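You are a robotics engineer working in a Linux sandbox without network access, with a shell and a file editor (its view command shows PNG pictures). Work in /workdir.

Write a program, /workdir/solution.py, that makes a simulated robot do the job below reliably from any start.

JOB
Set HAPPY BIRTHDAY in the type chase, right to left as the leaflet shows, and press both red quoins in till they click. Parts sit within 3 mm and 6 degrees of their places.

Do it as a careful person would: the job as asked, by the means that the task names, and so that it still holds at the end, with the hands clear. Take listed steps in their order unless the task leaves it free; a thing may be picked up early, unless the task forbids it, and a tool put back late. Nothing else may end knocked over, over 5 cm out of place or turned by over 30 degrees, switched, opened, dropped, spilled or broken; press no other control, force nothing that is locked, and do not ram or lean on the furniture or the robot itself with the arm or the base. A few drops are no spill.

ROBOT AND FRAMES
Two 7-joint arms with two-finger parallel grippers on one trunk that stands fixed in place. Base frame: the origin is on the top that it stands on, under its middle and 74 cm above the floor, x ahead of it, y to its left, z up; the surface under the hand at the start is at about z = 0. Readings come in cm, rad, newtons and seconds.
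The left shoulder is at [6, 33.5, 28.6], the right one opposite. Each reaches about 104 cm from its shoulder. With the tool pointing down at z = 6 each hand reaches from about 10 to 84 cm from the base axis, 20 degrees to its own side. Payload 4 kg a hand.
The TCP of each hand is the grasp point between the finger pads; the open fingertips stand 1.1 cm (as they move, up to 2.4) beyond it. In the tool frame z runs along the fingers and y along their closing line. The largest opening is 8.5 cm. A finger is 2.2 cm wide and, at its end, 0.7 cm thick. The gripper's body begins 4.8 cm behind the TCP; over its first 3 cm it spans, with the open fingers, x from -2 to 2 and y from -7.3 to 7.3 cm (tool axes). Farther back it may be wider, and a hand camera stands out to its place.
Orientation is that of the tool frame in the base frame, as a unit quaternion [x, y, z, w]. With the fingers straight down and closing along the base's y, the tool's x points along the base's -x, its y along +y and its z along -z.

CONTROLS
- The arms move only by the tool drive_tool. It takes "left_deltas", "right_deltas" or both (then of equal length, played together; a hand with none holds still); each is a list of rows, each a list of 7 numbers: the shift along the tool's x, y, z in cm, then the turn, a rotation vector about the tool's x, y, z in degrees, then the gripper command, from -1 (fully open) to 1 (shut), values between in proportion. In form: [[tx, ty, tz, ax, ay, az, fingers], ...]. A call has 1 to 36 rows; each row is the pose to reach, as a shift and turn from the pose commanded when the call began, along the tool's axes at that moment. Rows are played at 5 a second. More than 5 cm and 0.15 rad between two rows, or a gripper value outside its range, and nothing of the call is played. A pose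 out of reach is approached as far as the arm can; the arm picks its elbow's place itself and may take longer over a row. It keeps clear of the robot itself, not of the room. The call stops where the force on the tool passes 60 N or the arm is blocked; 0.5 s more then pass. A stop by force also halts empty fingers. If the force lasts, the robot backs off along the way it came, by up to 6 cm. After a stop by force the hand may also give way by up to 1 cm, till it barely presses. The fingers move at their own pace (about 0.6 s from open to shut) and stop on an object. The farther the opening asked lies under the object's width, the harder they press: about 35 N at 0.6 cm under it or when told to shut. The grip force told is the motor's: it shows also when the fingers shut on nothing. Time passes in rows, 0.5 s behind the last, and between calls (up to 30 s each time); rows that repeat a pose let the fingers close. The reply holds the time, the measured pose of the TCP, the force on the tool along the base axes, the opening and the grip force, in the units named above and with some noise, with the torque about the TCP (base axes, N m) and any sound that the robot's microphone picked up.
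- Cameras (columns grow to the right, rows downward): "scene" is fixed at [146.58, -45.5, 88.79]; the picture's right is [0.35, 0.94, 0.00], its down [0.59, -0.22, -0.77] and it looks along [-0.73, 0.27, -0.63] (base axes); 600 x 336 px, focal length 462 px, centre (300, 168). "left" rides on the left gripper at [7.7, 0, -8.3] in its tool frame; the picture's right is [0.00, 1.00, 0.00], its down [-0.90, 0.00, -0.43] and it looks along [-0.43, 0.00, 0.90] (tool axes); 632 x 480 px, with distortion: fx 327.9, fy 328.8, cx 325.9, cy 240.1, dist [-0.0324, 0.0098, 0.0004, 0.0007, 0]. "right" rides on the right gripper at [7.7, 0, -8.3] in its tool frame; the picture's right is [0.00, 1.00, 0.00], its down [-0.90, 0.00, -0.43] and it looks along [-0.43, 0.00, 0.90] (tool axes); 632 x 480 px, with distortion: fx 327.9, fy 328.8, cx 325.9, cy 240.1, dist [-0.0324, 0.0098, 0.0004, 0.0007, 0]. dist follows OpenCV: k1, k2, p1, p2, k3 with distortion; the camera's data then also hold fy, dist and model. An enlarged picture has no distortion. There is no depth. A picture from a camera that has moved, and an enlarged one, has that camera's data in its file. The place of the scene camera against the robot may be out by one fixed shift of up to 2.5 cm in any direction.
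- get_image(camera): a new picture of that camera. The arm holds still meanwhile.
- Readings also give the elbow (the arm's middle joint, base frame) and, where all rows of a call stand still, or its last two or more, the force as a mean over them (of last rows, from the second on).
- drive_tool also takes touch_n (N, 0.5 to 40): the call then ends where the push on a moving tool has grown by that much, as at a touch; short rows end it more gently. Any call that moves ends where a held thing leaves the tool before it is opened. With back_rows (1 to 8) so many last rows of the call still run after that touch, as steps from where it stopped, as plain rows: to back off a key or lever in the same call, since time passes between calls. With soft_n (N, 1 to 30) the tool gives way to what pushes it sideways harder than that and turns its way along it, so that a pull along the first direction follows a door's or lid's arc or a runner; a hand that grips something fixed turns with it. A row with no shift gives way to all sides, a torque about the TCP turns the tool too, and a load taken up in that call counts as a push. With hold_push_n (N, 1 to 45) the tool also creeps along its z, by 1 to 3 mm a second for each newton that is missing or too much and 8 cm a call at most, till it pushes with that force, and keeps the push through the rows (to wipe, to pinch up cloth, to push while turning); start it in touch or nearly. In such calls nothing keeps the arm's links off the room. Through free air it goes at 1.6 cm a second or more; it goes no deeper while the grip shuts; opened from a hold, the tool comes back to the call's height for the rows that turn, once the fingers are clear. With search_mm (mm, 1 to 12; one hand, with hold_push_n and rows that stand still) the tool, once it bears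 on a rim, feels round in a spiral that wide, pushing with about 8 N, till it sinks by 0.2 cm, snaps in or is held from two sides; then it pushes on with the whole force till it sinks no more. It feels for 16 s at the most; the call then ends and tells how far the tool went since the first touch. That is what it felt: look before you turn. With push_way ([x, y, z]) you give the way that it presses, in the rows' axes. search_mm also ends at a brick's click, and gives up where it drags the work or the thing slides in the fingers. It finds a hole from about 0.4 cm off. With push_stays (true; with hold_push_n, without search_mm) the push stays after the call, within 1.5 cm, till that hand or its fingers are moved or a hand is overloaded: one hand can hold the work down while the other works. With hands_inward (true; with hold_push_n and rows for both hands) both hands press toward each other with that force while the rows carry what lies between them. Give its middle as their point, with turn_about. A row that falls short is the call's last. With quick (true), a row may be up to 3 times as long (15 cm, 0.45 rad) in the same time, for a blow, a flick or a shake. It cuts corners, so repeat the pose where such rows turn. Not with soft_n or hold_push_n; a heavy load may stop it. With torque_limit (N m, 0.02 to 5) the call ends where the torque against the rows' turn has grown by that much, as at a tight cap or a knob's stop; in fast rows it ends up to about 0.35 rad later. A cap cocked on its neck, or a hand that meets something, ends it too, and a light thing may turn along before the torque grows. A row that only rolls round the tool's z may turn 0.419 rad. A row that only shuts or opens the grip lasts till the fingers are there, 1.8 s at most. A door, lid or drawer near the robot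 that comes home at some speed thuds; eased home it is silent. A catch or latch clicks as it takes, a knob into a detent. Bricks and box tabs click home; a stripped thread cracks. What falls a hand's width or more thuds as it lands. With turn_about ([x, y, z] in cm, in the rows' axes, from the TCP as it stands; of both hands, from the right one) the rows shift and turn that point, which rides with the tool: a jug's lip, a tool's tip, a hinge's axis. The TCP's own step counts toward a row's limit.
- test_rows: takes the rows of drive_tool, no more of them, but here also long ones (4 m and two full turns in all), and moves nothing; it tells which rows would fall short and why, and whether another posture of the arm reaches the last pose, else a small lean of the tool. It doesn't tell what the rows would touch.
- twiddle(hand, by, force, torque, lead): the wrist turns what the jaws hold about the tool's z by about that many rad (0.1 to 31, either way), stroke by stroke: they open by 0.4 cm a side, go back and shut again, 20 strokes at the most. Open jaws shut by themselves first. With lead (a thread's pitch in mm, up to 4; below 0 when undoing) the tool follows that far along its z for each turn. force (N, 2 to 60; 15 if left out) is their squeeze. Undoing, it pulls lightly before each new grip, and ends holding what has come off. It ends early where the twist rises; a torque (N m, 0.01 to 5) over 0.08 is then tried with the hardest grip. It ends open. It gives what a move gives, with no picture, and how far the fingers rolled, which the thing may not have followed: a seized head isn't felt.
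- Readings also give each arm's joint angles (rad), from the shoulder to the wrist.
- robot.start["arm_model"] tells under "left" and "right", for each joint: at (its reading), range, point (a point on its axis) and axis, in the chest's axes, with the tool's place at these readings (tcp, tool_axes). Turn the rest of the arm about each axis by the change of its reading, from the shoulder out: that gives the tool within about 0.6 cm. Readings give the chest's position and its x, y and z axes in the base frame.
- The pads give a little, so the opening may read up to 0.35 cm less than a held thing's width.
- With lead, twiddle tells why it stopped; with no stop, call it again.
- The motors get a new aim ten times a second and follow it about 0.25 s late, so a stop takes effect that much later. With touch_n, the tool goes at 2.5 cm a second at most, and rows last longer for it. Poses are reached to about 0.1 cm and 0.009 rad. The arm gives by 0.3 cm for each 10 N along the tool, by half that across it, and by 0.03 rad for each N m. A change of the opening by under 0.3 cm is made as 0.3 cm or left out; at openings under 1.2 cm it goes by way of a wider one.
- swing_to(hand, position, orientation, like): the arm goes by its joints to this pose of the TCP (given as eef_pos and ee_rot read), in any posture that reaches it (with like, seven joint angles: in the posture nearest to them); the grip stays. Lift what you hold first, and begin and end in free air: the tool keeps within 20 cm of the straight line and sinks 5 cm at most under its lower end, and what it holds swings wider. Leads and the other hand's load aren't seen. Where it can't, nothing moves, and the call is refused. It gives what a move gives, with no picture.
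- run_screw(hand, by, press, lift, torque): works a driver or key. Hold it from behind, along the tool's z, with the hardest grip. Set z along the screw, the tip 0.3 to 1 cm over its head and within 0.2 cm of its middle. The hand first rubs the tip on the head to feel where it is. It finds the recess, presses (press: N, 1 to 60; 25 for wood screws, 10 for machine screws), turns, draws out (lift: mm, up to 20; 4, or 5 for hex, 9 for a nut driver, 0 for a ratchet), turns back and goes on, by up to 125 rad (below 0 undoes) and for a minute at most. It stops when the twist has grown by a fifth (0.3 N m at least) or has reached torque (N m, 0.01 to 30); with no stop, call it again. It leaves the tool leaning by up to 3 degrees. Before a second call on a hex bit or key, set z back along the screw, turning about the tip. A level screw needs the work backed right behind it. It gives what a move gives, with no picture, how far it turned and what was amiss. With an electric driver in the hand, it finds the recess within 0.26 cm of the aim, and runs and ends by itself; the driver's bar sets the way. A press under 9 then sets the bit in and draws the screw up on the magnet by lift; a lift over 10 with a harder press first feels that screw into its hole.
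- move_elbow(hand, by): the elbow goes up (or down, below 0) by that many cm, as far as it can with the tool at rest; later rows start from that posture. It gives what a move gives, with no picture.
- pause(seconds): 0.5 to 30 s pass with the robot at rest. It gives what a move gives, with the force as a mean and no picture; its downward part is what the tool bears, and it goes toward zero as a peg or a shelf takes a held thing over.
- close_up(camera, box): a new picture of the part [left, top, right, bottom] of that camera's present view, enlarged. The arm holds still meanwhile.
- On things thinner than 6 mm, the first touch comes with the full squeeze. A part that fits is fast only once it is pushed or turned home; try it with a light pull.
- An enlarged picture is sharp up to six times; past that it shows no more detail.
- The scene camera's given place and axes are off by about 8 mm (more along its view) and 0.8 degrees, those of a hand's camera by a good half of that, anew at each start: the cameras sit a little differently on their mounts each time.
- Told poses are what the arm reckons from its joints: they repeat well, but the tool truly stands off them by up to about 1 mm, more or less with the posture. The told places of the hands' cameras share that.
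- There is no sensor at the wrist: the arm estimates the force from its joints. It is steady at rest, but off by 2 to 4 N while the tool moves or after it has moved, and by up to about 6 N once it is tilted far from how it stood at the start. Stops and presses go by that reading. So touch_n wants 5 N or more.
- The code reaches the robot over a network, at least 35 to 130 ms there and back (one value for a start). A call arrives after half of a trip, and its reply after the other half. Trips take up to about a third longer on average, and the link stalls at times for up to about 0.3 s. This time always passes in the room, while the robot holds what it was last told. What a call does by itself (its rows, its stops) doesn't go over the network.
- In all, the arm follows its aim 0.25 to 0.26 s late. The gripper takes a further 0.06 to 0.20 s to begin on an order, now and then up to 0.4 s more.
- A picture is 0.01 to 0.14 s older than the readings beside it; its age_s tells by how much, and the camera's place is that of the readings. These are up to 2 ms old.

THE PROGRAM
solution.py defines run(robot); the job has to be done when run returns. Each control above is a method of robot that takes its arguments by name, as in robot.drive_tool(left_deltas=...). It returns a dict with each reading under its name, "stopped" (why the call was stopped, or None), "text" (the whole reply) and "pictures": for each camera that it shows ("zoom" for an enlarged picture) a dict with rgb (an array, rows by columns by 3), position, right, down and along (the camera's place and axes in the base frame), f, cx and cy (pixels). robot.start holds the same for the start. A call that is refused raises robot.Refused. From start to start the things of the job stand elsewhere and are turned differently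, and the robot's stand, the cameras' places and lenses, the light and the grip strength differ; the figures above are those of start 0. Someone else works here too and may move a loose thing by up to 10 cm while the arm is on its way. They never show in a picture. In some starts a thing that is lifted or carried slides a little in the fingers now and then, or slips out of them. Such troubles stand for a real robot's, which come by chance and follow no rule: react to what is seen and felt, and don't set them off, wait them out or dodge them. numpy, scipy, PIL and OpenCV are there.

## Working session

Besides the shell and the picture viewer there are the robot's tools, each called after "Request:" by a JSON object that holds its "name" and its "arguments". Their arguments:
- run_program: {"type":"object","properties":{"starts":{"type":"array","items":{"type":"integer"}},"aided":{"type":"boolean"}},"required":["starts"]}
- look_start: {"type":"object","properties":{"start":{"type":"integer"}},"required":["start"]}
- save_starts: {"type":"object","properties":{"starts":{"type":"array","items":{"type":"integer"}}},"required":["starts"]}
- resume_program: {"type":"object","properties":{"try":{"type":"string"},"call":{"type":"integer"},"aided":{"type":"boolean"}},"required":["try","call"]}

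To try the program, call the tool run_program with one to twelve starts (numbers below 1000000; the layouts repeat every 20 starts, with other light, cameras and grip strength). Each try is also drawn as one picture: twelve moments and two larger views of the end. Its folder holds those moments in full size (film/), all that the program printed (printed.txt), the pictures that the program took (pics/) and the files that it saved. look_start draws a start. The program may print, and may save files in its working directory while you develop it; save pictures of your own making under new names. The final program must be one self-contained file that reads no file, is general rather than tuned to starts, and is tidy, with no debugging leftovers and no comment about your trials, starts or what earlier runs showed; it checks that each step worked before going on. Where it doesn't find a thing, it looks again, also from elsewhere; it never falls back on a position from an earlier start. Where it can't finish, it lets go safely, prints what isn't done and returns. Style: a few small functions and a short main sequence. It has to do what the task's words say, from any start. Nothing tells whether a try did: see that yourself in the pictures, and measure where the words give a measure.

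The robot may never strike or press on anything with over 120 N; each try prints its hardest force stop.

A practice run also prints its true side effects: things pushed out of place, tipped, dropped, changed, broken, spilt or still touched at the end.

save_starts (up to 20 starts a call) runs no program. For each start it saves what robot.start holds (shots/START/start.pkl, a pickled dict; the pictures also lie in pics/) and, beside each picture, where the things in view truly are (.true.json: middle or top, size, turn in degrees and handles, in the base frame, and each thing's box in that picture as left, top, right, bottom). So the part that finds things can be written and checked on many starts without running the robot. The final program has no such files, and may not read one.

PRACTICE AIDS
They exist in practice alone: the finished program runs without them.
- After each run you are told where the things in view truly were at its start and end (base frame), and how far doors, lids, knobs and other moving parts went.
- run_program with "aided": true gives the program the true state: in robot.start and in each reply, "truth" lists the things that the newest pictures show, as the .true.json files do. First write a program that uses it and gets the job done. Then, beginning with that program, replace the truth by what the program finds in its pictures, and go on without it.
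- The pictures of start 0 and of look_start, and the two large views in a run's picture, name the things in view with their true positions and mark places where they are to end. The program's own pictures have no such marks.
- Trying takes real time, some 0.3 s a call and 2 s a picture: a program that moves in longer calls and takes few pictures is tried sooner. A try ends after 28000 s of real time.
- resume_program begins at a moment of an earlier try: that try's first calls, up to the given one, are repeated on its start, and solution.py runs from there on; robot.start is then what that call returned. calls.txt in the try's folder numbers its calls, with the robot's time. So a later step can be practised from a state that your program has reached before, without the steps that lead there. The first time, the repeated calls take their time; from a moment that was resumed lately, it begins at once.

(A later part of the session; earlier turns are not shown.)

```bash
cd /workdir && ./build.sh final && python3 dev/lint.py; wc -l solution.py; cat build.sh; sed -n 1,420p solution.py
```

```text
1343 solution.py
1343 solution.py
#!/bin/bash
# build.sh [final]
cd /workdir
cat src/[a-y]_*.py > dev/sol.py
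if [ "$1" = final ]; then cp dev/sol.py solution.py; else cat dev/sol.py src/z_debug.py $1 > solution.py; fi
python3 -m py_compile solution.py && wc -l solution.py
"""Set HAPPY BIRTHDAY in the type chase and lock both lines with their quoins.

The hand cameras find the chase and the leaflet, and read each block by fitting a drawing of it to the
picture. A block is taken upright, felt into its slot and slid up to the line; one that can't be taken
that way is first moved to a free spot, and one that has fallen over is rolled back onto its foot.

Lengths are in cm and angles in rad. A pose on the table is (x, y, yaw) in the base frame.
The chase's own x points to its red arrows and its y to the short slot; a block stands
right when its yaw is that of the chase.
"""
import itertools
from collections import namedtuple
from contextlib import suppress
from dataclasses import dataclass, replace

import cv2
import numpy as np
from scipy import ndimage
from scipy.optimize import least_squares
from scipy.spatial.transform import Rotation as Rot

# ---------------------------------------------------------------- the things of the job

Line = namedtuple("Line", "names y length")
QUOIN = "quoin"
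LINES = (Line((*"HAPPY", QUOIN), 2.8, 11.25), Line((*"BIRTHDAY", QUOIN), -2.8, 16.16))
CHASE_HALF, CHASE_TOP, SLOT_WIDTH, SLOT_FLOOR = np.array([11.0, 6.25]), 1.8, 2.45, 0.8
LEAFLET_HALF, LEAFLET_TOP, LEAFLET_LEAN = np.array([21.0, 9.65]), 26.5, 0.47
DEPTH, HEIGHT, RELIEF, CHAMFER = 2.4, 2.1, 0.22, 0.25
WIDTHS = {"H": 1.84, "A": 2.04, "P": 1.64, "Y": 1.95, "B": 1.76, "I": 1.0, "R": 1.78, "T": 1.69,
          "D": 1.9, "E": 1.5, "N": 1.97, QUOIN: 2.0}
SIZES = {name: np.array([width, DEPTH, HEIGHT]) for name, width in WIDTHS.items()}
SIZES[QUOIN] -= [0.06, 0.06, 0.1]
SYMMETRIC = ("I", QUOIN)
# Middle lines of each letter's strokes as it prints, as x, y, x, y, ... in mm.
STROKES = {
    "H": ([-5.85, -11, -5.85, 11], [5.85, -11, 5.85, 11], [-5.85, .3, 5.85, .3]),
    "A": ([-7.3, -11, 0, 10.5, 7.3, -11], [-4.5, -3.1, 4.5, -3.1]),
    "P": ([-4.85, -11, -4.85, 11], [-4.85, 7.8, 1.2, 7.8, 3.8, 6.6, 4.8, 3.5, 3.8, .3, 1.2, -1, -4.85, -1]),
    "Y": ([-7.1, 11, 0, -.5, 7.1, 11], [0, -.5, 0, -11]),
    "B": ([-5.4, -11, -5.4, 11], [-5.4, 7.9, 1.5, 7.9, 3.9, 6.8, 4.5, 4.5, 3.6, 1.8, 1, .4, -5.4, .4],
          [1, .4, 4.2, -.8, 5.4, -3.7, 4.5, -6.6, 1.8, -7.9, -5.4, -7.9]),
    "I": ([0, -11, 0, 11],),
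    "R": ([-5.7, -11, -5.7, 11], [1, -.6, 6.4, -11],
          [-5.7, 7.9, 1.3, 7.9, 4, 6.7, 4.9, 3.7, 3.8, .7, 1.2, -.6, -5.7, -.6]),
    "T": ([-6, 7.85, 6, 7.85], [0, 7.85, 0, -11]),
    "D": ([-6, -11, -6, 11], [-6, 7.85, 0, 7.85, 4.2, 5.8, 6, 0, 4.2, -5.8, 0, -7.85, -6, -7.85]),
    "E": ([-4.4, -11, -4.4, 11], [-4.4, 7.85, 4.8, 7.85], [-4.4, .3, 4.4, .3], [-4.4, -7.85, 4.8, -7.85]),
    "N": ([-6.6, -11, -6.6, 11], [6.6, -11, 6.6, 11], [-6, 9.5, 6, -9.5]),
}


@dataclass(eq=False)
class Part:
    """A block or quoin as last seen; name is None for a thing that couldn't be read."""
    name: str
    pose: np.ndarray
    base: float = 0.0
    misfit: float = 1.0
    half: np.ndarray = None

    def __post_init__(self):
        if self.half is None:
            self.half = SIZES[self.name][:2] / 2 if self.name else np.array([1.4, 1.4])


class Trouble(Exception):
    """A step didn't work out."""


# ---------------------------------------------------------------- plane geometry

QUARTER, UP = np.pi / 2, np.array([0, 0, 1.0])


def spin(yaw):
    return np.array([[np.cos(yaw), -np.sin(yaw)], [np.sin(yaw), np.cos(yaw)]])


def to_world(pose, xy):
    return xy @ spin(pose[2]).T + pose[:2]


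def to_local(pose, xy):
    return (xy - pose[:2]) @ spin(pose[2])


def at_height(xy, z):
    return np.concatenate([xy, np.full(np.shape(xy)[:-1], z)[..., None]], -1)


def wrap(angle):
    return (angle + np.pi) % (2 * np.pi) - np.pi


def apart(a, b):
    return np.linalg.norm(np.asarray(a)[..., :2] - np.asarray(b)[..., :2], axis=-1)


def grid(middle, half, step):
    """Points of a square, indexed by x and then y."""
    ticks = np.arange(-half, half + step / 2, step)
    return np.stack(np.meshgrid(ticks, ticks, indexing="ij"), -1) + middle[:2]


def outside(local, half):
    """How far points lie outside a centred rectangle; negative within."""
    return np.maximum(np.abs(local[..., 0]) - half[0], np.abs(local[..., 1]) - half[1])


# ---------------------------------------------------------------- pictures

def table_colour(rgb):
    pixels = cv2.resize(rgb, None, fx=0.125, fy=0.125, interpolation=cv2.INTER_AREA).reshape(-1, 3).astype(float)
    green = (pixels[:, 1] - np.maximum(pixels[:, 0], pixels[:, 2])) / (pixels.sum(1) + 150)
    return np.median(pixels[green >= np.percentile(green, 90) - 0.008], 0)


class View:
    """A picture in shares of the table's colour. mount corrects the camera's told place and axes."""

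    def __init__(self, picture, mount, white=None):
        self.picture = picture
        self.white = table_colour(picture["rgb"]) if white is None else white
        self.colours = (picture["rgb"] / self.white).astype(np.float32)
        self.remount(mount)

    def remount(self, mount):
        told = Rot.from_matrix(np.column_stack([self.picture[key] for key in ("right", "down", "along")]))
        self.eye = self.picture["position"] + told.apply(mount[:3])
        self.axes = (told * Rot.from_rotvec(mount[3:])).as_matrix()

    def pixels(self, xy, z):
        camera = self.picture
        ray = (at_height(xy, z) - self.eye) @ self.axes
        x, y = np.moveaxis(ray[..., :2] / np.maximum(ray[..., 2:], 1e-3), -1, 0).clip(-2, 2)
        k1, k2, p1, p2, k3 = camera.get("dist", np.zeros(5))
        r2 = x * x + y * y
        swell = 1 + r2 * (k1 + r2 * (k2 + r2 * k3))
        u = x * swell + 2 * p1 * x * y + p2 * (r2 + 2 * x * x)
        v = y * swell + 2 * p2 * x * y + p1 * (r2 + 2 * y * y)
        return np.stack([camera["cx"] + camera["f"] * u, camera["cy"] + camera.get("fy", camera["f"]) * v], -1)

    def shows(self, xy, z, margin=0.0):
        at, border = self.pixels(xy, z), margin * self.scale(xy)[..., None]
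        return ((at > border) & (at < self.colours.shape[1::-1] - border)).all(-1)

    def scale(self, xy):
        """Pixels per cm at points of the table."""
        return self.picture["f"] / np.linalg.norm(at_height(xy, HEIGHT) - self.eye, axis=-1)

    def sample(self, xy, z):
        """Red, green and blue at a sheet of points; black outside the picture."""
        at = (self.pixels(xy, z) - 0.5).astype(np.float32)
        return np.moveaxis(cv2.remap(self.colours, at, None, cv2.INTER_LINEAR), -1, 0)

    def along_rays(self, xy, z, new_z):
        return self.eye[:2] + (xy - self.eye[:2]) * (self.eye[2] - new_z) / (self.eye[2] - z)


def is_table(colours):
    red, green, blue = ndimage.gaussian_filter(colours, (0, 1, 1))
    return (np.abs(red - blue) < 0.12 * green) & (red + blue < 2.11 * green) & (green > 0.33)


def warmth(colours):
    """High on wood and on red; near zero on the table, the chase, ink and the fingers."""
    return colours[0] - colours[2]


# ---------------------------------------------------------------- reading blocks

def letter_distances(name):
    """Distance from the mirrored letter's outline on a 0.2 mm grid, negative on the ink."""
    ink = np.zeros((201, 201), np.uint8)
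    for stroke in STROKES[name]:
        points = np.reshape(stroke, (-1, 2))[:, ::-1] * [5, -5] + 100
        cv2.polylines(ink, [np.int32(points * 16)], False, 1, 16, shift=4)
    ink[:, :53] = ink[:, 148:] = 0
    return 0.02 * (ndimage.distance_transform_edt(1 - ink) - ndimage.distance_transform_edt(ink))


LETTERS = {name: letter_distances(name) for name in STROKES}


def box_outline(top, foot, half):
    """How far rays pass from a box, given where they cross the planes of its top and foot."""
    middle, run = (top + foot) / 2, (top - foot) / 2
    (x, y), (dx, dy) = np.moveaxis(middle, -1, 0), np.moveaxis(run, -1, 0)
    across = (np.abs(x * dy - y * dx) - half[0] * np.abs(dy) - half[1] * np.abs(dx)) / (np.hypot(dx, dy) + 1e-6)
    return np.maximum((np.abs(middle) - np.abs(run) - half).max(-1), across)


def draw_block(view, xy, name, pose, base, blur):
    """The shares that top, two sides, the sides' shading and the letter take of points in the plane of the top."""
    def cover(distance):
        return 0.5 - 0.5 * np.tanh(distance / blur)

    half, height = SIZES[name][:2] / 2, SIZES[name][2]
    top, above = (to_local(pose, view.along_rays(xy, base + HEIGHT, base + height + up)) for up in (0, 1))
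    rise = above - top
    face = cover(outside(top, half))
    sides = cover(box_outline(top, top - (height - CHAMFER) * rise, half)) - face
    past = (np.abs(top) - half) * np.abs(rise[..., ::-1])
    flank = cover((past[..., 1] - past[..., 0]) / (np.linalg.norm(rise, axis=-1) + 1e-6))
    shading = ((np.abs(top) - half) / (height * np.abs(rise) + 1e-6)).max(-1).clip(0, 1)
    ink = np.zeros_like(face)
    if name in LETTERS:
        cells = [np.moveaxis(top + up * rise, -1, 0) * 50 + 100 for up in (0, RELIEF / 2, RELIEF)]
        ink = cover(np.min([ndimage.map_coordinates(LETTERS[name], at, order=1, cval=2) for at in cells], 0))
    return np.stack([face * (1 - ink), sides * flank, sides * (1 - flank), sides * shading, ink], -1)


def patch(view, middle, z, step):
    """Points of a square round a block, and the picture's warmth there."""
    xy = grid(middle, 3.2, 0.04)
    every = round(step / 0.04)
    seen = ndimage.uniform_filter(warmth(view.sample(xy, z)), every | 1)
    return xy[::every, ::every], seen[::every, ::every]


def guess_blocks(view, spot, base, names):
    """The likeliest names and poses for the thing at a spot."""
    xy, seen = patch(view, view.along_rays(spot, base + HEIGHT / 2, base + HEIGHT), base + HEIGHT, 0.16)
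    guesses = []
    for name, yaw in itertools.product(names, np.radians(range(0, 360, 15))):
        drawn = draw_block(view, xy[4:-4, 4:-4], name, np.r_[spot, yaw], base, 0.16) @ [1, 0.8, 0.8, -0.2, 0.15]
        scores = cv2.matchTemplate(seen, drawn.astype(np.float32), cv2.TM_CCOEFF_NORMED)
        cell = np.unravel_index(scores.argmax(), scores.shape)
        guesses.append((scores.max(), name, np.r_[spot + (np.array(cell) - 4) * 0.16, yaw]))
    chosen = []
    for _, name, pose in sorted(guesses, key=lambda guess: -guess[0]):
        if len(chosen) < 5 and not any(name == n and abs(wrap(pose[2] - p[2])) < 0.6 for n, p in chosen):
            chosen.append((name, pose))
    return chosen


def fit_block(view, name, pose, base, top_only=False):
    """Shift and turn a block's drawing until it matches the picture; misfit is the share left unexplained."""
    xy, seen = patch(view, view.along_rays(pose[:2], base + HEIGHT / 2, base + HEIGHT), base + HEIGHT, 0.08)
    top = to_local(pose, xy)
    foot = top if top_only else to_local(pose, view.along_rays(xy, base + HEIGHT, base))
    half = SIZES[name][:2] / 2
    near = outside(top, half) < 0 if top_only else box_outline(top, foot, half) < 0.6
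    xy, seen, blur = xy[near], seen[near], np.hypot(0.06, 1.1 / view.scale(pose[:2]))

    def paint(pose):
        shares = np.column_stack([draw_block(view, xy, name, pose, base, blur), np.ones(len(xy))])
        colours = np.linalg.lstsq(shares, seen, rcond=1e-3)[0]
        return shares @ colours - seen, colours[:-1] + colours[-1]

    fit = least_squares(lambda pose: paint(pose)[0], pose, max_nfev=12, xtol=1e-4)
    face, *_, ink = paint(fit.x)[1]
    misfit = 2 * fit.cost / (len(seen) * seen.var() + 1e-9)
    return Part(name, fit.x, base, misfit if name == QUOIN or ink < face / 2 else 1.0)


def is_red(view, spot, z):
    red, green, _ = view.sample(grid(spot, 0.5, 0.1), z).mean((1, 2))
    return red > 1.9 * green


def read_block(view, spot, base=0.0):
    names = [QUOIN] if is_red(view, spot, base + HEIGHT / 2) else LETTERS
    fits = [fit_block(view, name, pose, base) for name, pose in guess_blocks(view, spot, base, names)]
    return min(fits, key=lambda part: part.misfit)


def warm_spots(view):
    """Middles of block-sized things of wood or red that have table round them."""
    step = 0.25
    xy = grid(view.eye, min(75, 2.5 * view.eye[2]), step)
    colours = view.sample(xy, HEIGHT / 2)
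    warm = (ndimage.gaussian_filter(warmth(colours), 0.6) > 0.14).astype(np.uint8)
    warm = cv2.morphologyEx(warm, cv2.MORPH_CLOSE, np.ones((4, 4), np.uint8))
    mass = ndimage.gaussian_filter(warm.astype(float), 0.8 / step)
    ring = np.abs(apart(grid(np.zeros(2), 4, step), [0, 0]) - 3.3) < 0.4
    bare = cv2.filter2D(is_table(colours).astype(np.float32), -1, ring / ring.sum())
    peaks = (mass == ndimage.maximum_filter(mass, 11)) & (mass > 0.25) & (bare > 0.35)
    return [spot for spot in xy[peaks] if view.shows(spot, HEIGHT / 2, margin=2.0)]


def shows_bare_table(view, part):
    return is_table(view.sample(grid(part.pose, 0.4, 0.2), part.base + HEIGHT / 2)).all()


def hides(view, xy, z, part):
    """Which points of the plane at height z a part covers in the view."""
    top, foot = (to_local(part.pose, view.along_rays(xy, z, part.base + up)) for up in (HEIGHT + RELIEF, 0))
    return box_outline(top, foot, part.half) < 0.15


def footprint(view, chase, outline):
    """The thing whose outline is seen at the height of the chase's top. One that has sunk into a slot spans it."""
    centre, sides, angle = cv2.minAreaRect(np.float32(outline))
    local = to_local(chase, np.array(centre))
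    base = CHASE_TOP * (outside(local, CHASE_HALF) < 0)
    if slot_distance(local) < 0:
        middle = to_world(chase, np.array([local[0], np.sign(local[1]) * LINES[0].y]))
        length = np.ptp(to_local(chase, outline)[:, 0])
        return Part(None, np.r_[middle, chase[2]], base, half=np.array([length / 2, 1.8]))
    middle = view.along_rays(np.array(centre), CHASE_TOP, base + HEIGHT / 2)
    return Part(None, np.r_[middle, np.radians(angle)], base, half=np.array(sides) / 2)


def pieces_of(thing):
    """A thing as it is or, if it is too long for one block, as two that touch."""
    if thing.half.max() < 1.9:
        return [thing]
    step = np.eye(2)[thing.half.argmax()] * thing.half / 2
    return [replace(thing, pose=np.r_[to_world(thing.pose, way), thing.pose[2]], half=thing.half - step)
            for way in (step, -step)]


def unknown_things(view, chase, middle, known):
    """The block-sized things of wood or red near a place, leaving out the known parts."""
    xy = grid(middle, 14, 0.08)
    colours = ndimage.gaussian_filter(view.sample(xy, CHASE_TOP), (0, 1, 1))
    in_slot = slot_distance(to_local(chase, xy)) < 0.2
    warm = warmth(colours)
    inked = ndimage.maximum_filter(ndimage.black_tophat(warm, 9), 5) > 0.11
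    mask = (warm > 0.3) | (warm > 0.16) & (~in_slot | (colours[0] > 0.85)) | in_slot & inked
    for part in known:
        mask &= ~hides(view, xy, CHASE_TOP, part)
    for operation in (cv2.MORPH_CLOSE, cv2.MORPH_OPEN):
        mask = cv2.morphologyEx(np.uint8(mask), operation, cv2.getStructuringElement(cv2.MORPH_ELLIPSE, (9, 9)))
    contours = cv2.findContours(mask, cv2.RETR_EXTERNAL, cv2.CHAIN_APPROX_NONE)[0]
    outlines = [xy[contour[:, 0, 1], contour[:, 0, 0]] for contour in contours]
    things = [footprint(view, chase, outline) for outline in outlines if cv2.contourArea(np.float32(outline)) > 1.2]
    return [piece for thing in things if thing.half.max() < 3.5 for piece in pieces_of(thing)]


def darkest_on_side(view, part, twist):
    """How bright and warm the darkest tenth of one side of a lying block is."""
    out, wide = np.roll(part.half, round(twist / QUARTER))
    across, z = np.meshgrid(np.linspace(-0.6, 0.6, 25) * wide, np.linspace(0.4, 1.4, 21))
    xy = to_world(part.pose + [0, 0, twist], np.stack([np.full_like(across, out - 0.1), across], -1))
    colours = ndimage.gaussian_filter(view.sample(xy, z), (0, 1, 1))
    return np.percentile(colours[0] + warmth(colours), 10)


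def quoin_attitude(views, pose):
    """How a quoin lies, judged by the way its tapered foot shapes its outlines in the views."""
    half, ways, xy = SIZES[QUOIN] / 2, spin(np.radians(range(0, 360, 10)))[0], grid(pose, 3.2, 0.04)
    corners = [(x * (half[0] - inset), y * (half[1] - inset), z) for x in (-1, 1) for y in (-1, 1)
               for inset, z in ((0.08, 1), (0, 0.92), (0, -0.5), (CHAMFER, -1))]
    outlines = []
    for view in views:
        red, green, _ = view.sample(xy, half[2])
        pieces, _ = ndimage.label(ndimage.binary_opening(red > 1.4 * green, iterations=3))
        outlines.append((xy[pieces == pieces[len(xy) // 2, len(xy) // 2]] @ ways).max(0))

    def errors(pose, turn):
        points = turn.apply(corners)
        ground, z = to_world(pose, points[:, :2]), points[:, 2:] - points[:, 2].min()
        misses = np.array([(view.along_rays(ground, z, half[2]) @ ways).max(0) for view in views]) - outlines
        misses -= 0.85 * misses @ np.linalg.pinv(ways) @ ways
        return (misses - misses.mean()).ravel()

    fits = [(least_squares(errors, pose, args=(turn,), max_nfev=6), turn) for turn in Rot.create_group("O")]
    fit, turn = min(fits, key=lambda pair: pair[0].cost)
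    return Rot.from_euler("z", fit.x[2]) * turn


# ---------------------------------------------------------------- finding the chase and the leaflet

MAP_STEP = 0.5
MAP = grid(np.array([50.0, 0.0]), 68, MAP_STEP)


def map_layers(views, z):
    """Where any of the views shows table, and where wood, in the plane at height z."""
    samples = [view.sample(MAP, z) for view in views]
    return np.float32([np.any([is_table(colours) for colours in samples], 0),
                       np.any([warmth(colours) > 0.12 for colours in samples], 0)])


def best_place(layers, stencil, size, yaws):
    """The score and the pose at which a stencil of weights agrees best with the map's layers."""
    found = []
    for yaw in yaws:
        weights = stencil(grid(np.zeros(2), size, MAP_STEP) @ spin(yaw))
        scores = sum(cv2.filter2D(layer, -1, np.float32(weight), borderType=cv2.BORDER_CONSTANT)
                     for layer, weight in zip(layers, weights))
        found.append((scores.max(), np.r_[MAP.reshape(-1, 2)[scores.argmax()], yaw]))
    return max(found, key=lambda place: place[0])


def share(mask):
    return mask / mask.sum()


def slot_distance(local):
    return np.min([outside(local - [0, line.y], (line.length / 2, SLOT_WIDTH / 2)) for line in LINES], 0)


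def find_chase(views):
    def stencil(local):
        rim, slots = outside(local, CHASE_HALF), slot_distance(local) < 0
        return share((rim > 0) & (rim < 2)) - share(rim < 0), share(slots) - share((rim < 0) & ~slots)

    score, pose = best_place(map_layers(views, CHASE_TOP), stencil, 16, np.radians(range(0, 360, 4)))
    return pose if score > 1.0 else None


def find_leaflet(table, chase):
    """The pose of the leaflet's foot, with its y pointing away from the chase."""
    def stencil(local):
        rim = outside(local, LEAFLET_HALF)
        front = local[..., 1] < -LEAFLET_HALF[1]
        beside = (local[..., 1] < 0) & ~front
        edge = (rim > 0) & (rim < 3)
        return [share(edge & front) + 0.7 * share(edge & beside) - 2 * share(rim < 0) - share((rim < 0) & (rim > -2))]

    return best_place([table], stencil, 28, chase[2] + np.radians(range(-60, 61, 2)))[1]


def chase_edges(ends):
    """Points on the edges of the plate and of its slots' empty parts, with normals that point off the plate."""
    points, normals = [], []
```

```bash
cd /workdir && sed -n 420,900p solution.py
```

```text
    points, normals = [], []
    frames = [(0.0, CHASE_HALF, 1, np.inf)]
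    frames += [(line.y, np.array([line.length, SLOT_WIDTH]) / 2, -1, end) for line, end in zip(LINES, ends)]
    for (y, half, facing, end), axis, side in itertools.product(frames, (0, 1), (-1, 1)):
        across, along = np.eye(2)[axis], np.eye(2)[1 - axis]
        for step in np.arange(0.5 - half[1 - axis], half[1 - axis] - 0.45, 0.25):
            point = side * half * across + step * along + [0, y]
            if end > half[0] - 0.5 or point[0] < end - 1.5:
                points.append(point)
                normals.append(facing * side * across)
    return np.array(points), np.array(normals)


def trace_edges(view, pose, points, normals, reach):
    """The edge points that the view shows, their normals, and the camera's rays to where each is seen."""
    ticks = np.arange(-reach - 0.2, reach + 0.2, 0.02)
    xy = to_world(pose, points[:, None] + ticks[:, None] * normals[:, None])
    _, green, blue = view.sample(xy, CHASE_TOP)
    grey = blue - green
    drop = -ndimage.gaussian_filter1d(grey, 3 + 4 * reach, axis=1, order=1)
    rows, at = np.arange(len(points)), drop[:, 10:-10].argmax(1) + 10
    before, after = (ndimage.uniform_filter1d(grey, 7, axis=1)[rows, at + shift] for shift in (-7, 7))
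    good = (before > 0.07) & (before - after > 0.06) & view.shows(xy[:, [0, -1]], CHASE_TOP).all(1)
    rays = (at_height(xy[rows, at], CHASE_TOP) - view.eye) @ view.axes
    return points[good], normals[good], rays[good]


def edge_errors(view, pose, points, normals, rays):
    rays = rays @ view.axes.T
    seen = view.eye[:2] + rays[:, :2] * (CHASE_TOP - view.eye[2]) / rays[:, 2:]
    return ((to_local(pose, seen) - points) * normals).sum(1)


def fit_chase(views, pose, ends, mount=None):
    """Fit the chase's pose to its edges and, if one is given, the camera's mount too. None if they don't match."""
    edges = chase_edges(ends)
    prior = np.r_[[1e-3] * 3, [0.1] * 3, [8.0] * 3]
    values = np.r_[pose, [] if mount is None else mount]

    def errors(values, traces):
        if mount is not None:
            for view in views:
                view.remount(values[3:])
        misses = [edge_errors(view, values[:3], *trace) for view, trace in zip(views, traces)]
        return np.concatenate(misses + [(values - np.r_[pose, np.zeros(6)][:len(values)]) * prior[:len(values)] / 10])

    for reach in (0.6, 0.25, 0.15) if mount is None else (1.3, 0.6, 0.25, 0.15):
        traces = [trace_edges(view, values[:3], *edges, reach) for view in views]
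        values = least_squares(errors, values, args=(traces,), loss="cauchy", f_scale=reach / 5, x_scale="jac").x
    matched = np.abs(errors(values, traces)[:-len(values)]) < 0.06
    normals = np.concatenate([trace[1] for trace in traces])[matched]
    at_ends, at_sides = np.abs(normals).sum(0) / len(views)
    if at_ends < 6:
        values[:2] = to_world(pose, to_local(pose, values[:2]) * [0, 1])
    return values if at_sides > 50 else None


# ---------------------------------------------------------------- the arms

WIDE_OPEN, EMPTY_GAP, FINGERTIP = 8.52, 0.6, 2.4
LEAST_BEND = 0.35  # An arm with a straight elbow or wrist doesn't keep to its way.
LINK_BALLS, LINK_BULGES = 10, np.repeat([2.5, 1.0], 5)
CAMERA_AT, CAMERA_AIM = np.array([7.7, 0, -8.3]), np.array([-0.26, 0, 0.966])
WASHED_OUT = 250
HALF_TURN = Rot.from_rotvec([0, 0, np.pi])


def tool_turn(yaw, lean=0.0):
    """Fingers down and the camera looking along yaw; lean tips the fingers toward the camera's side."""
    return Rot.from_euler("ZY", [yaw, np.pi + lean])


def yaw_of(turn):
    x, y, _ = turn.apply([0, 1, 0])
    return np.arctan2(-x, y)


class Arm:
    """One arm with its readings, the pose last commanded, and its camera. If that is blind, the arm only fetches."""

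    def __init__(self, robot, side):
        self.robot, self.side = robot, side
        model = robot.start["arm_model"][side]
        points, axes = np.array([*model["point"], model["tcp"]]), np.array(model["axis"])
        links = np.diff(points[1::2], axis=0)
        self.lengths = np.linalg.norm(links, axis=1)
        self.shoulder = robot.start["chest position"] + np.r_[points[0, :2], points[1, 2]]
        self.signs = np.ones(7)
        self.signs[::2] = np.sign([axes[0, 2], *(axes[2::2] * links).sum(1)])
        self.limits = np.array(model["range"]) + [0.1, -0.1]
        self.limits[[3, 5], 0] = LEAST_BEND
        self.mount, self.sideways, self.parked = np.zeros(6), 0.0, False
        self.first_view = View(robot.start["pictures"][side], self.mount)
        self.blind = np.median(self.first_view.picture["rgb"][..., 1]) > WASHED_OUT
        self.opening, self.load, self.clicked = WIDE_OPEN, None, False
        self.note(robot.start)
        self.aim, self.turn = self.position, self.measured_turn

    def note(self, reply):
        self.position, self.force, self.joints, self.gap = (
            np.array(reply[f"{self.side}_{key}"]) for key in ("eef_pos", "contact_force", "joint angles", "finger_gap"))
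        self.measured_turn = Rot.from_quat(reply[f"{self.side}_ee_rot"])
        sounds = [line for line in reply["text"].splitlines() if "heard" in line]
        self.clicked |= any("snap" in line or "click" in line for line in sounds)

    def check(self, reply, touch=None):
        if self.load and (self.gap < self.opening + 0.08 or "left the tool" in reply["text"]):
            self.load = None
            raise Trouble("the part slipped out of the fingers")
        if "leant on" in reply["text"] or reply["stopped"] and not touch:
            raise Trouble(f"the {self.side} arm met something")

    def rows(self, position, turn, step):
        shift, twist = self.turn.inv().apply(position - self.aim), (self.turn.inv() * turn).as_rotvec()
        count = int(np.clip(max(np.linalg.norm(shift) / step, np.linalg.norm(twist) / 0.1) + 1, 1, 36))
        last, fingers = np.r_[shift, np.degrees(twist)], 1 - 2 * self.opening / WIDE_OPEN
        return {f"{self.side}_deltas": [[*(last * (row + 1) / count).tolist(), fingers] for row in range(count)]}

    def drive(self, position, turn=None, step=2.0, touch=None):
        """Go in a straight line; true if a touch of that many newtons ended it."""
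        turn = self.turn if turn is None else turn
        reply = self.robot.drive_tool(**self.rows(position, turn, step), **({"touch_n": touch} if touch else {}))
        self.note(reply)
        way = position - self.aim
        done = np.clip((self.position - self.aim) @ way / (way @ way + 1e-9), 0, 1) if reply["stopped"] else 1
        self.aim, self.turn = self.aim + done * way, turn
        self.check(reply, touch)
        return bool(reply["stopped"])

    def can_drive(self, position, turn):
        return "fall short" not in self.robot.test_rows(**self.rows(position, turn, 2.0))["text"]

    def open_to(self, opening):
        self.load = None
        if abs(opening - self.opening) > 0.05:
            self.opening = float(opening)
            self.drive(self.aim)

    def grip(self):
        """Shut the fingers to square up what is between them, then ease the squeeze so that it can't spring away."""
        self.open_to(0)
        self.open_to(max(self.gap - 0.2, 0))

    def swing(self, joints):
        """Go by the joints to a posture; false if the robot refuses."""
        points, turns = self.skeleton(joints)
        try:
            reply = self.robot.swing_to(hand=self.side, position=points[-1, 0].tolist(),
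                                        orientation=turns[0].as_quat().tolist(), like=joints.tolist())
        except self.robot.Refused:
            return False
        self.note(reply)
        self.parked = False
        self.aim, self.turn = (self.position, self.measured_turn) if reply["stopped"] else (points[-1, 0], turns[0])
        self.check(reply)
        return True

    def look(self):
        return View(self.robot.get_image(camera=self.side)["pictures"][self.side], self.mount)

    def close_up(self, view, spot):
        size = np.array(view.colours.shape[1::-1])
        half = size / 2 * max(view.scale(spot) / 30, 1 / 6)
        middle = np.clip(view.pixels(spot, HEIGHT / 2), half, size - half)
        reply = self.robot.close_up(camera=self.side, box=np.r_[middle - half, middle + half].clip(0).tolist())
        return View(reply["pictures"]["zoom"], self.mount, view.white)

    def skeleton(self, joints):
        """Shoulder, elbow, wrist and TCP, and the tool's turn, for one or more postures."""
        angles = np.atleast_2d(joints) * self.signs
        upper = Rot.from_euler("ZY", angles[:, :2])
        fore = upper * Rot.from_euler("ZY", angles[:, 2:4])
        hand = fore * Rot.from_euler("ZYZ", angles[:, 4:])
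        links = [link.apply(UP * length) for link, length in zip((upper, fore, hand), self.lengths)]
        return self.shoulder + np.cumsum([0 * links[0], *links], 0), hand * HALF_TURN

    def posture(self, position, turn):
        """The joint angles that reach a pose with the elbow upright, clear of any wall beside it; or None."""
        upper, fore, hand = self.lengths
        x, y, z = position - turn.apply(UP * hand) - self.shoulder
        bend = np.arccos(np.clip((x * x + y * y + z * z - upper ** 2 - fore ** 2) / (2 * upper * fore), -1, 1))
        heading = np.arctan2(y, x)
        pitch = np.arctan2(np.hypot(x, y), z) - np.arctan2(fore * np.sin(bend), upper + fore * np.cos(bend))
        wrist = (Rot.from_euler("ZY", [heading, pitch + bend]).inv() * turn * HALF_TURN).as_euler("ZYZ")
        joints = wrap(np.r_[heading, pitch, 0, bend, wrist] * self.signs)
        fits = (joints > self.limits[:, 0]).all() and (joints < self.limits[:, 1]).all()
        return joints if fits and abs(heading) < 1.75 else None

    def balls(self, joints, opening, loaded=False):
        """Centres and radii of balls that fill the hand and the arm in one or more postures."""
        finger = itertools.product(np.linspace(-0.8, 0.8, 5), (-1, 1), (2.0, 1.5, 1.0, 0.4, -0.3, -1.0))
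        hand = [(x, side * (opening / 2 + 0.35), z, 0.38) for x, side, z in finger]
        hand += [(0, side * (opening / 2 + y), z, 1.6) for side in (-1, 1) for y, z in ((0.9, -2.8), (1.9, -5.5))]
        hand += [(8, y, -9.3, 2.2) for y in (-3.2, 0, 3.2)] + [(0, 0, z, 4.8) for z in range(-10, -31, -5)]
        hand = np.array(hand + [(0, 0, 2.1, 1.5)] * loaded)
        points, turns = self.skeleton(joints)
        centres = points[-1][:, None] + hand[:, :3] @ turns.as_matrix().transpose(0, 2, 1)
        shares = np.linspace(0.2, 1, LINK_BALLS // 2)
        links = [a + (b - a) * along for a, b in zip(points, points[1:3]) for along in shares]
        return np.concatenate([centres, np.stack(links, 1)], 1), np.r_[hand[:, 3], [5.5] * LINK_BALLS]


# ---------------------------------------------------------------- what is known of the table

ROOM_FOR_THE_ARMS = [(-8, -41), (70, 41)]


def box(pose, z, half, tilt=0.0):
    return np.r_[pose[:2], z], Rot.from_euler("ZX", [pose[2], tilt]).as_matrix(), np.array(half)


def box_distance(points, centre, axes, half):
    past = np.abs((points - centre) @ axes) - half
    return np.linalg.norm(past.clip(0), axis=-1) + past.max(-1).clip(None, 0)


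class Scene:
    """The arms, the things on the table and how far the job has got."""

    def __init__(self, robot):
        self.arms = [Arm(robot, "right"), Arm(robot, "left")]
        self.seeing = [arm for arm in self.arms if not arm.blind]
        self.chase = self.leaflet = self.table = None
        self.parts, self.tried, self.visited = [], [], []
        self.lines = [[] for _ in LINES]
        self.doubts_quoins = False

    def along(self):
        """The direction of the slots, toward the arrows."""
        return at_height(spin(self.chase[2])[:, 0], 0.0)

    def in_line(self, index, x, dy=0.0):
        return np.r_[to_world(self.chase, np.array([x, LINES[index].y + dy])), self.chase[2]]

    def set_parts(self):
        return [Part(name, self.in_line(index, x), SLOT_FLOOR)
                for index, line in enumerate(LINES) for name, x in zip(line.names, self.lines[index])]

    def ends(self):
        """How far along the chase the free part of each slot reaches."""
        return [xs[-1] - WIDTHS[line.names[len(xs) - 1]] / 2 if xs else line.length / 2
                for line, xs in zip(LINES, self.lines)]

    def next_part(self):
        """The line that is being set, the name of its next part, and where along the chase that is to stand."""
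        index = next(index for index, line in enumerate(LINES) if len(self.lines[index]) < len(line.names))
        name = LINES[index].names[len(self.lines[index])]
        return index, name, self.ends()[index] - WIDTHS[name] / 2

    def visits(self, spot):
        return sum(apart(spot, earlier) < 2.5 for earlier in self.visited)

    def at(self, spot):
        """The known parts that may be the thing seen at a spot."""
        return [part for part in self.parts if apart(part.pose, spot) < (1.8 if part.name else 3.0)]

    def inside(self, points):
        """How far points lie within the table's edges, which at least take in the room that the arms stand in."""
        known = np.concatenate([MAP[self.table], ROOM_FOR_THE_ARMS])
        return np.minimum(points[..., :2] - known.min(0), known.max(0) - points[..., :2]).min(-1)

    def room(self, centres, radii):
        """How far balls keep from the leaflet and from the table's edges, where walls may stand."""
        if self.leaflet is None:
            return (centres[..., 2] - radii)[:, :-LINK_BALLS].min() - LEAFLET_TOP
        run = LEAFLET_TOP * np.tan(LEAFLET_LEAN)
        middle = to_world(self.leaflet, np.array([0, run / 2 - LEAFLET_HALF[1] + 1]))
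        board = box(np.r_[middle, self.leaflet[2]], LEAFLET_TOP / 2 - 0.5,
                    (LEAFLET_HALF[0] + 1.5, 2.0, np.hypot(run, LEAFLET_TOP) / 2), -LEAFLET_LEAN)
        from_board = box_distance(centres, *board)
        from_board[..., -LINK_BALLS:] -= LINK_BULGES
        return (np.minimum(self.inside(centres), from_board) - radii).min()

    def clearance(self, centres, radii, but=None):
        """How far balls keep from the table's top, the chase and the parts, leaving out one part."""
        boxes = [box(self.chase, 0, (*CHASE_HALF, CHASE_TOP))]
        boxes += [box(part.pose, part.base, (*part.half, HEIGHT + RELIEF)) for part in self.parts + self.set_parts()
                  if part is not but and apart(part.pose, centres[0, 0]) < 25]
        return (np.min([box_distance(centres, *thing) for thing in boxes] + [centres[..., 2]], 0) - radii).min()


# ---------------------------------------------------------------- getting about

def rise(arm):
    if arm.aim[2] < 9:
        arm.drive(np.r_[arm.aim[:2], 9.2])


def raised(joints, by, aside=0.0):
    """The posture with the shoulder pitched back and turned aside."""
    return joints + [aside, -by, 0, 0, 0, by if abs(joints[4]) < 0.3 and joints[5] + by < 1.95 else 0, 0]


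def way_is_free(scene, arm, postures):
    path = np.concatenate([np.linspace(a, b, 16) for a, b in zip(postures, postures[1:])])
    centres, radii = arm.balls(path, arm.gap, bool(arm.load))
    lowest = (centres[..., 2] - radii).min(1)
    room = min(1.5, scene.room(centres[:1], radii) - 0.1, scene.room(centres[-1:], radii) - 0.1)
    return lowest.min() > min(3.7, lowest[0] - 0.1, lowest[-1] - 0.1) and scene.room(centres, radii) > room


def swing_round(scene, arm, goal):
    """Swing to a posture by the lowest way that is free; false if there is none."""
    start = arm.joints
    ways = [[]] + [[raised((start + goal) / 2, by, aside)] for by in (0.04, 0.1, 0.2) for aside in (0, -0.25, 0.25)]
    ways += [[raised(start, by), raised(goal, by)] for by in (0.06, 0.12, 0.2, 0.3, 0.42, 0.55)]
    for way in ways:
        if way_is_free(scene, arm, [start, *way, goal]):
            return all(arm.swing(joints) for joints in [*way, goal])
    return False


def park(scene, arm):
    side = np.sign(arm.shoulder[1])
    aside = arm.posture(np.array([38, 28 * side, 44]), tool_turn(0.4 * side))
    if not arm.parked and not swing_round(scene, arm, aside):
        raise Trouble(f"the {arm.side} arm found no way out of the work")
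    arm.parked = True


def travel(scene, arm, goal):
    """Make this the working arm and swing it to a posture; false if there is no way."""
    for other in scene.arms:
        if other is not arm:
            park(scene, other)
    scene.arm = arm
    return swing_round(scene, arm, goal)


def effort(scene, arm, joints, spot):
    """What it costs to bring an arm to a posture at a spot."""
    across = max(0, -spot[1] * np.sign(arm.shoulder[1]) - 15)
    change = np.abs(joints - arm.joints).max() / 3 + (arm is not scene.arm)
    return change + apart(spot, arm.shoulder) / 40 + across / 8 + 10 * arm.blind


def aim_camera(scene, spot, distance, arms=None, yaws=np.radians(range(0, 360, 30)), leans=(0.26, 0, 0.6, -0.3, 0.9)):
    """Bring a hand's camera to look at a spot of the table, the first leans preferred; false if none gets there."""
    choices = []
    for arm, yaw, (rank, lean) in itertools.product(arms or scene.seeing, yaws, enumerate(leans)):
        turn = tool_turn(yaw, lean)
        joints = arm.posture(at_height(spot[:2], 1.0) - turn.apply(CAMERA_AT + distance * CAMERA_AIM), turn)
        if joints is not None:
            balls = arm.balls(joints, WIDE_OPEN)
            if min(scene.clearance(*balls), scene.room(*balls)) > 2:
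                choices.append((effort(scene, arm, joints, spot) + rank * 0.6, arm, joints))
    choices.sort(key=lambda choice: choice[0])
    if not any(travel(scene, arm, joints) for _, arm, joints in choices[:20]):
        return False
    scene.arm.open_to(WIDE_OPEN)
    return True


# ---------------------------------------------------------------- looking

FAIR_READING, SURE_READING = 0.2, 0.1
SURVEY_HEIGHT = LEAFLET_TOP + 7


def look_over(scene, x, y, lean):
    """Views from a place on each hand's own side; a hand also looks over the other side if that one's is blind."""
    views = []
    for arm, yaw in itertools.product(scene.seeing, [0.1] if scene.seeing == scene.arms else [0.1, -1.0]):
        side = np.sign(arm.shoulder[1])
        joints = arm.posture(np.array([x, y * side, SURVEY_HEIGHT]), tool_turn(yaw * side, lean))
        if joints is not None and swing_round(scene, arm, joints):
            views.append(arm.look())
    return views


def survey(scene):
    """Find the chase, the table and the leaflet from above anything that may stand there."""
    views = [arm.first_view for arm in scene.seeing]
    for arm in scene.arms:
        arm.drive(np.r_[arm.aim[:2], max(arm.aim[2], SURVEY_HEIGHT)])
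    for count, place in enumerate(((33, 20, 0.5), (55, 20, 0.0), (46, 14, 0.25), (46, 28, 0.25))):
        views += look_over(scene, *place)
        scene.chase = find_chase(views) if count and views else None
        if scene.chase is not None:
            table = map_layers(views, 0.0)[0]
            pieces, _ = ndimage.label(ndimage.binary_opening(table, iterations=2))
            scene.table = pieces == np.bincount(pieces[pieces > 0]).argmax()
            scene.leaflet = find_leaflet(table, scene.chase)
            for view in views:
                scene.parts += [Part(None, np.r_[spot, 0]) for spot in loose_spots(scene, view) if not scene.at(spot)]
            return
    raise Trouble("the chase wasn't found")


def calibrate(scene, arm):
    """Find how the camera sits on its mount, from views of the chase from either end."""
    views = []
    for distance in (18, 22):
        for way, ahead in itertools.product(scene.chase[2] + np.array([0, np.pi]), (-5, 4)):
            spot = to_world(np.r_[scene.chase[:2], way], np.array([ahead, 0]))
            if aim_camera(scene, spot, distance, [arm], way + np.array([0, -0.3, 0.3]), (0, 0.3)):
                views.append(arm.look())
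        values = fit_chase(views, scene.chase, scene.ends(), arm.mount) if len(views) > 2 else None
        if values is not None:
            scene.chase, arm.mount = values[:3], values[3:]
            return
    raise Trouble("the chase's edges weren't seen")


def measure_chase(scene, view):
    """Correct the chase's pose by a view of it; false if its edges don't show."""
    pose = fit_chase([view], scene.chase, scene.ends())
    if pose is not None:
        scene.chase = pose
    return pose is not None


def seen_in_slot(view, part):
    """The pose in which the view shows a part that should stand in a slot; None if it isn't there."""
    if part.name == QUOIN:
        return part.pose if is_red(view, part.pose, SLOT_FLOOR + HEIGHT) else None
    seen = fit_block(view, part.name, part.pose, SLOT_FLOOR, top_only=True)
    return seen.pose if seen.misfit < 0.4 and apart(seen.pose, part.pose) < 0.4 else None


def on_table(scene, spot):
    return scene.inside(spot) > 2.5 and outside(to_local(scene.leaflet, spot[:2]), LEAFLET_HALF) > -1


def loose_spots(scene, view):
    return [spot for spot in warm_spots(view)
            if on_table(scene, spot) and outside(to_local(scene.chase, spot), CHASE_HALF) > -0.5]


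def read_spot(arm, view, spot, close_ups):
    """Read the thing at a spot from an enlarged picture, taking one if none shows it yet."""
    close_up = next((picture for picture in close_ups if picture.shows(spot, HEIGHT / 2, margin=3.5)), None)
    if close_up is None:
        close_up = arm.close_up(view, spot)
        close_ups.append(close_up)
    part = read_block(close_up, spot)
    return part if part.misfit < FAIR_READING else Part(None, np.r_[spot, 0])


def is_sure(part):
    return part.name is not None and part.misfit < SURE_READING


def observe(scene, view, focus, far=False):
    """Update the list of loose parts, reading those near the focus and, with far, all that aren't read for sure."""
    close_ups, fresh = [], []
    scene.parts = [part for part in scene.parts if not shows_bare_table(view, part)]
    for spot in sorted(loose_spots(scene, view), key=lambda spot: apart(spot, focus)):
        if any(apart(spot, part.pose) < 1.5 for part in fresh):
            continue
        known = scene.at(spot)
        named = next((part for part in known if part.name), None)
        wanted = apart(spot, focus) < 6 or far and not any(map(is_sure, known))
        seen = read_spot(scene.arm, view, spot, close_ups) if wanted else Part(None, np.r_[spot, 0])
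        if named and named.name == seen.name in SYMMETRIC:
            seen.pose[2] += np.pi * (abs(wrap(seen.pose[2] - named.pose[2])) > QUARTER)
        elif seen.name == QUOIN and scene.doubts_quoins:
            seen.name = None
        if seen.name or not named:
            scene.parts = [part for part in scene.parts if part not in known]
            fresh.append(seen)
    scene.parts += fresh
    return fresh


def covers(thing, part):
    return outside(to_local(part.pose, thing.pose[:2]), part.half) < 0.2


def check_lines(scene, view, spot):
    """The parts that are set, and those of them that a view of a spot on the chase should show but doesn't."""
    on_chase = outside(to_local(scene.chase, spot[:2]), CHASE_HALF) < 0 and measure_chase(scene, view)
    parts = scene.set_parts()
    near = [part for part in parts if on_chase and apart(part.pose, spot) < 9]
    return parts, [part for part in near if seen_in_slot(view, part) is None]


def note_strays(scene, view, spot, known):
    """List the things about a spot that are none of the known parts, in place of what was unread there."""
    strays = [stray for stray in unknown_things(view, scene.chase, spot, known) if on_table(scene, stray.pose)]
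```

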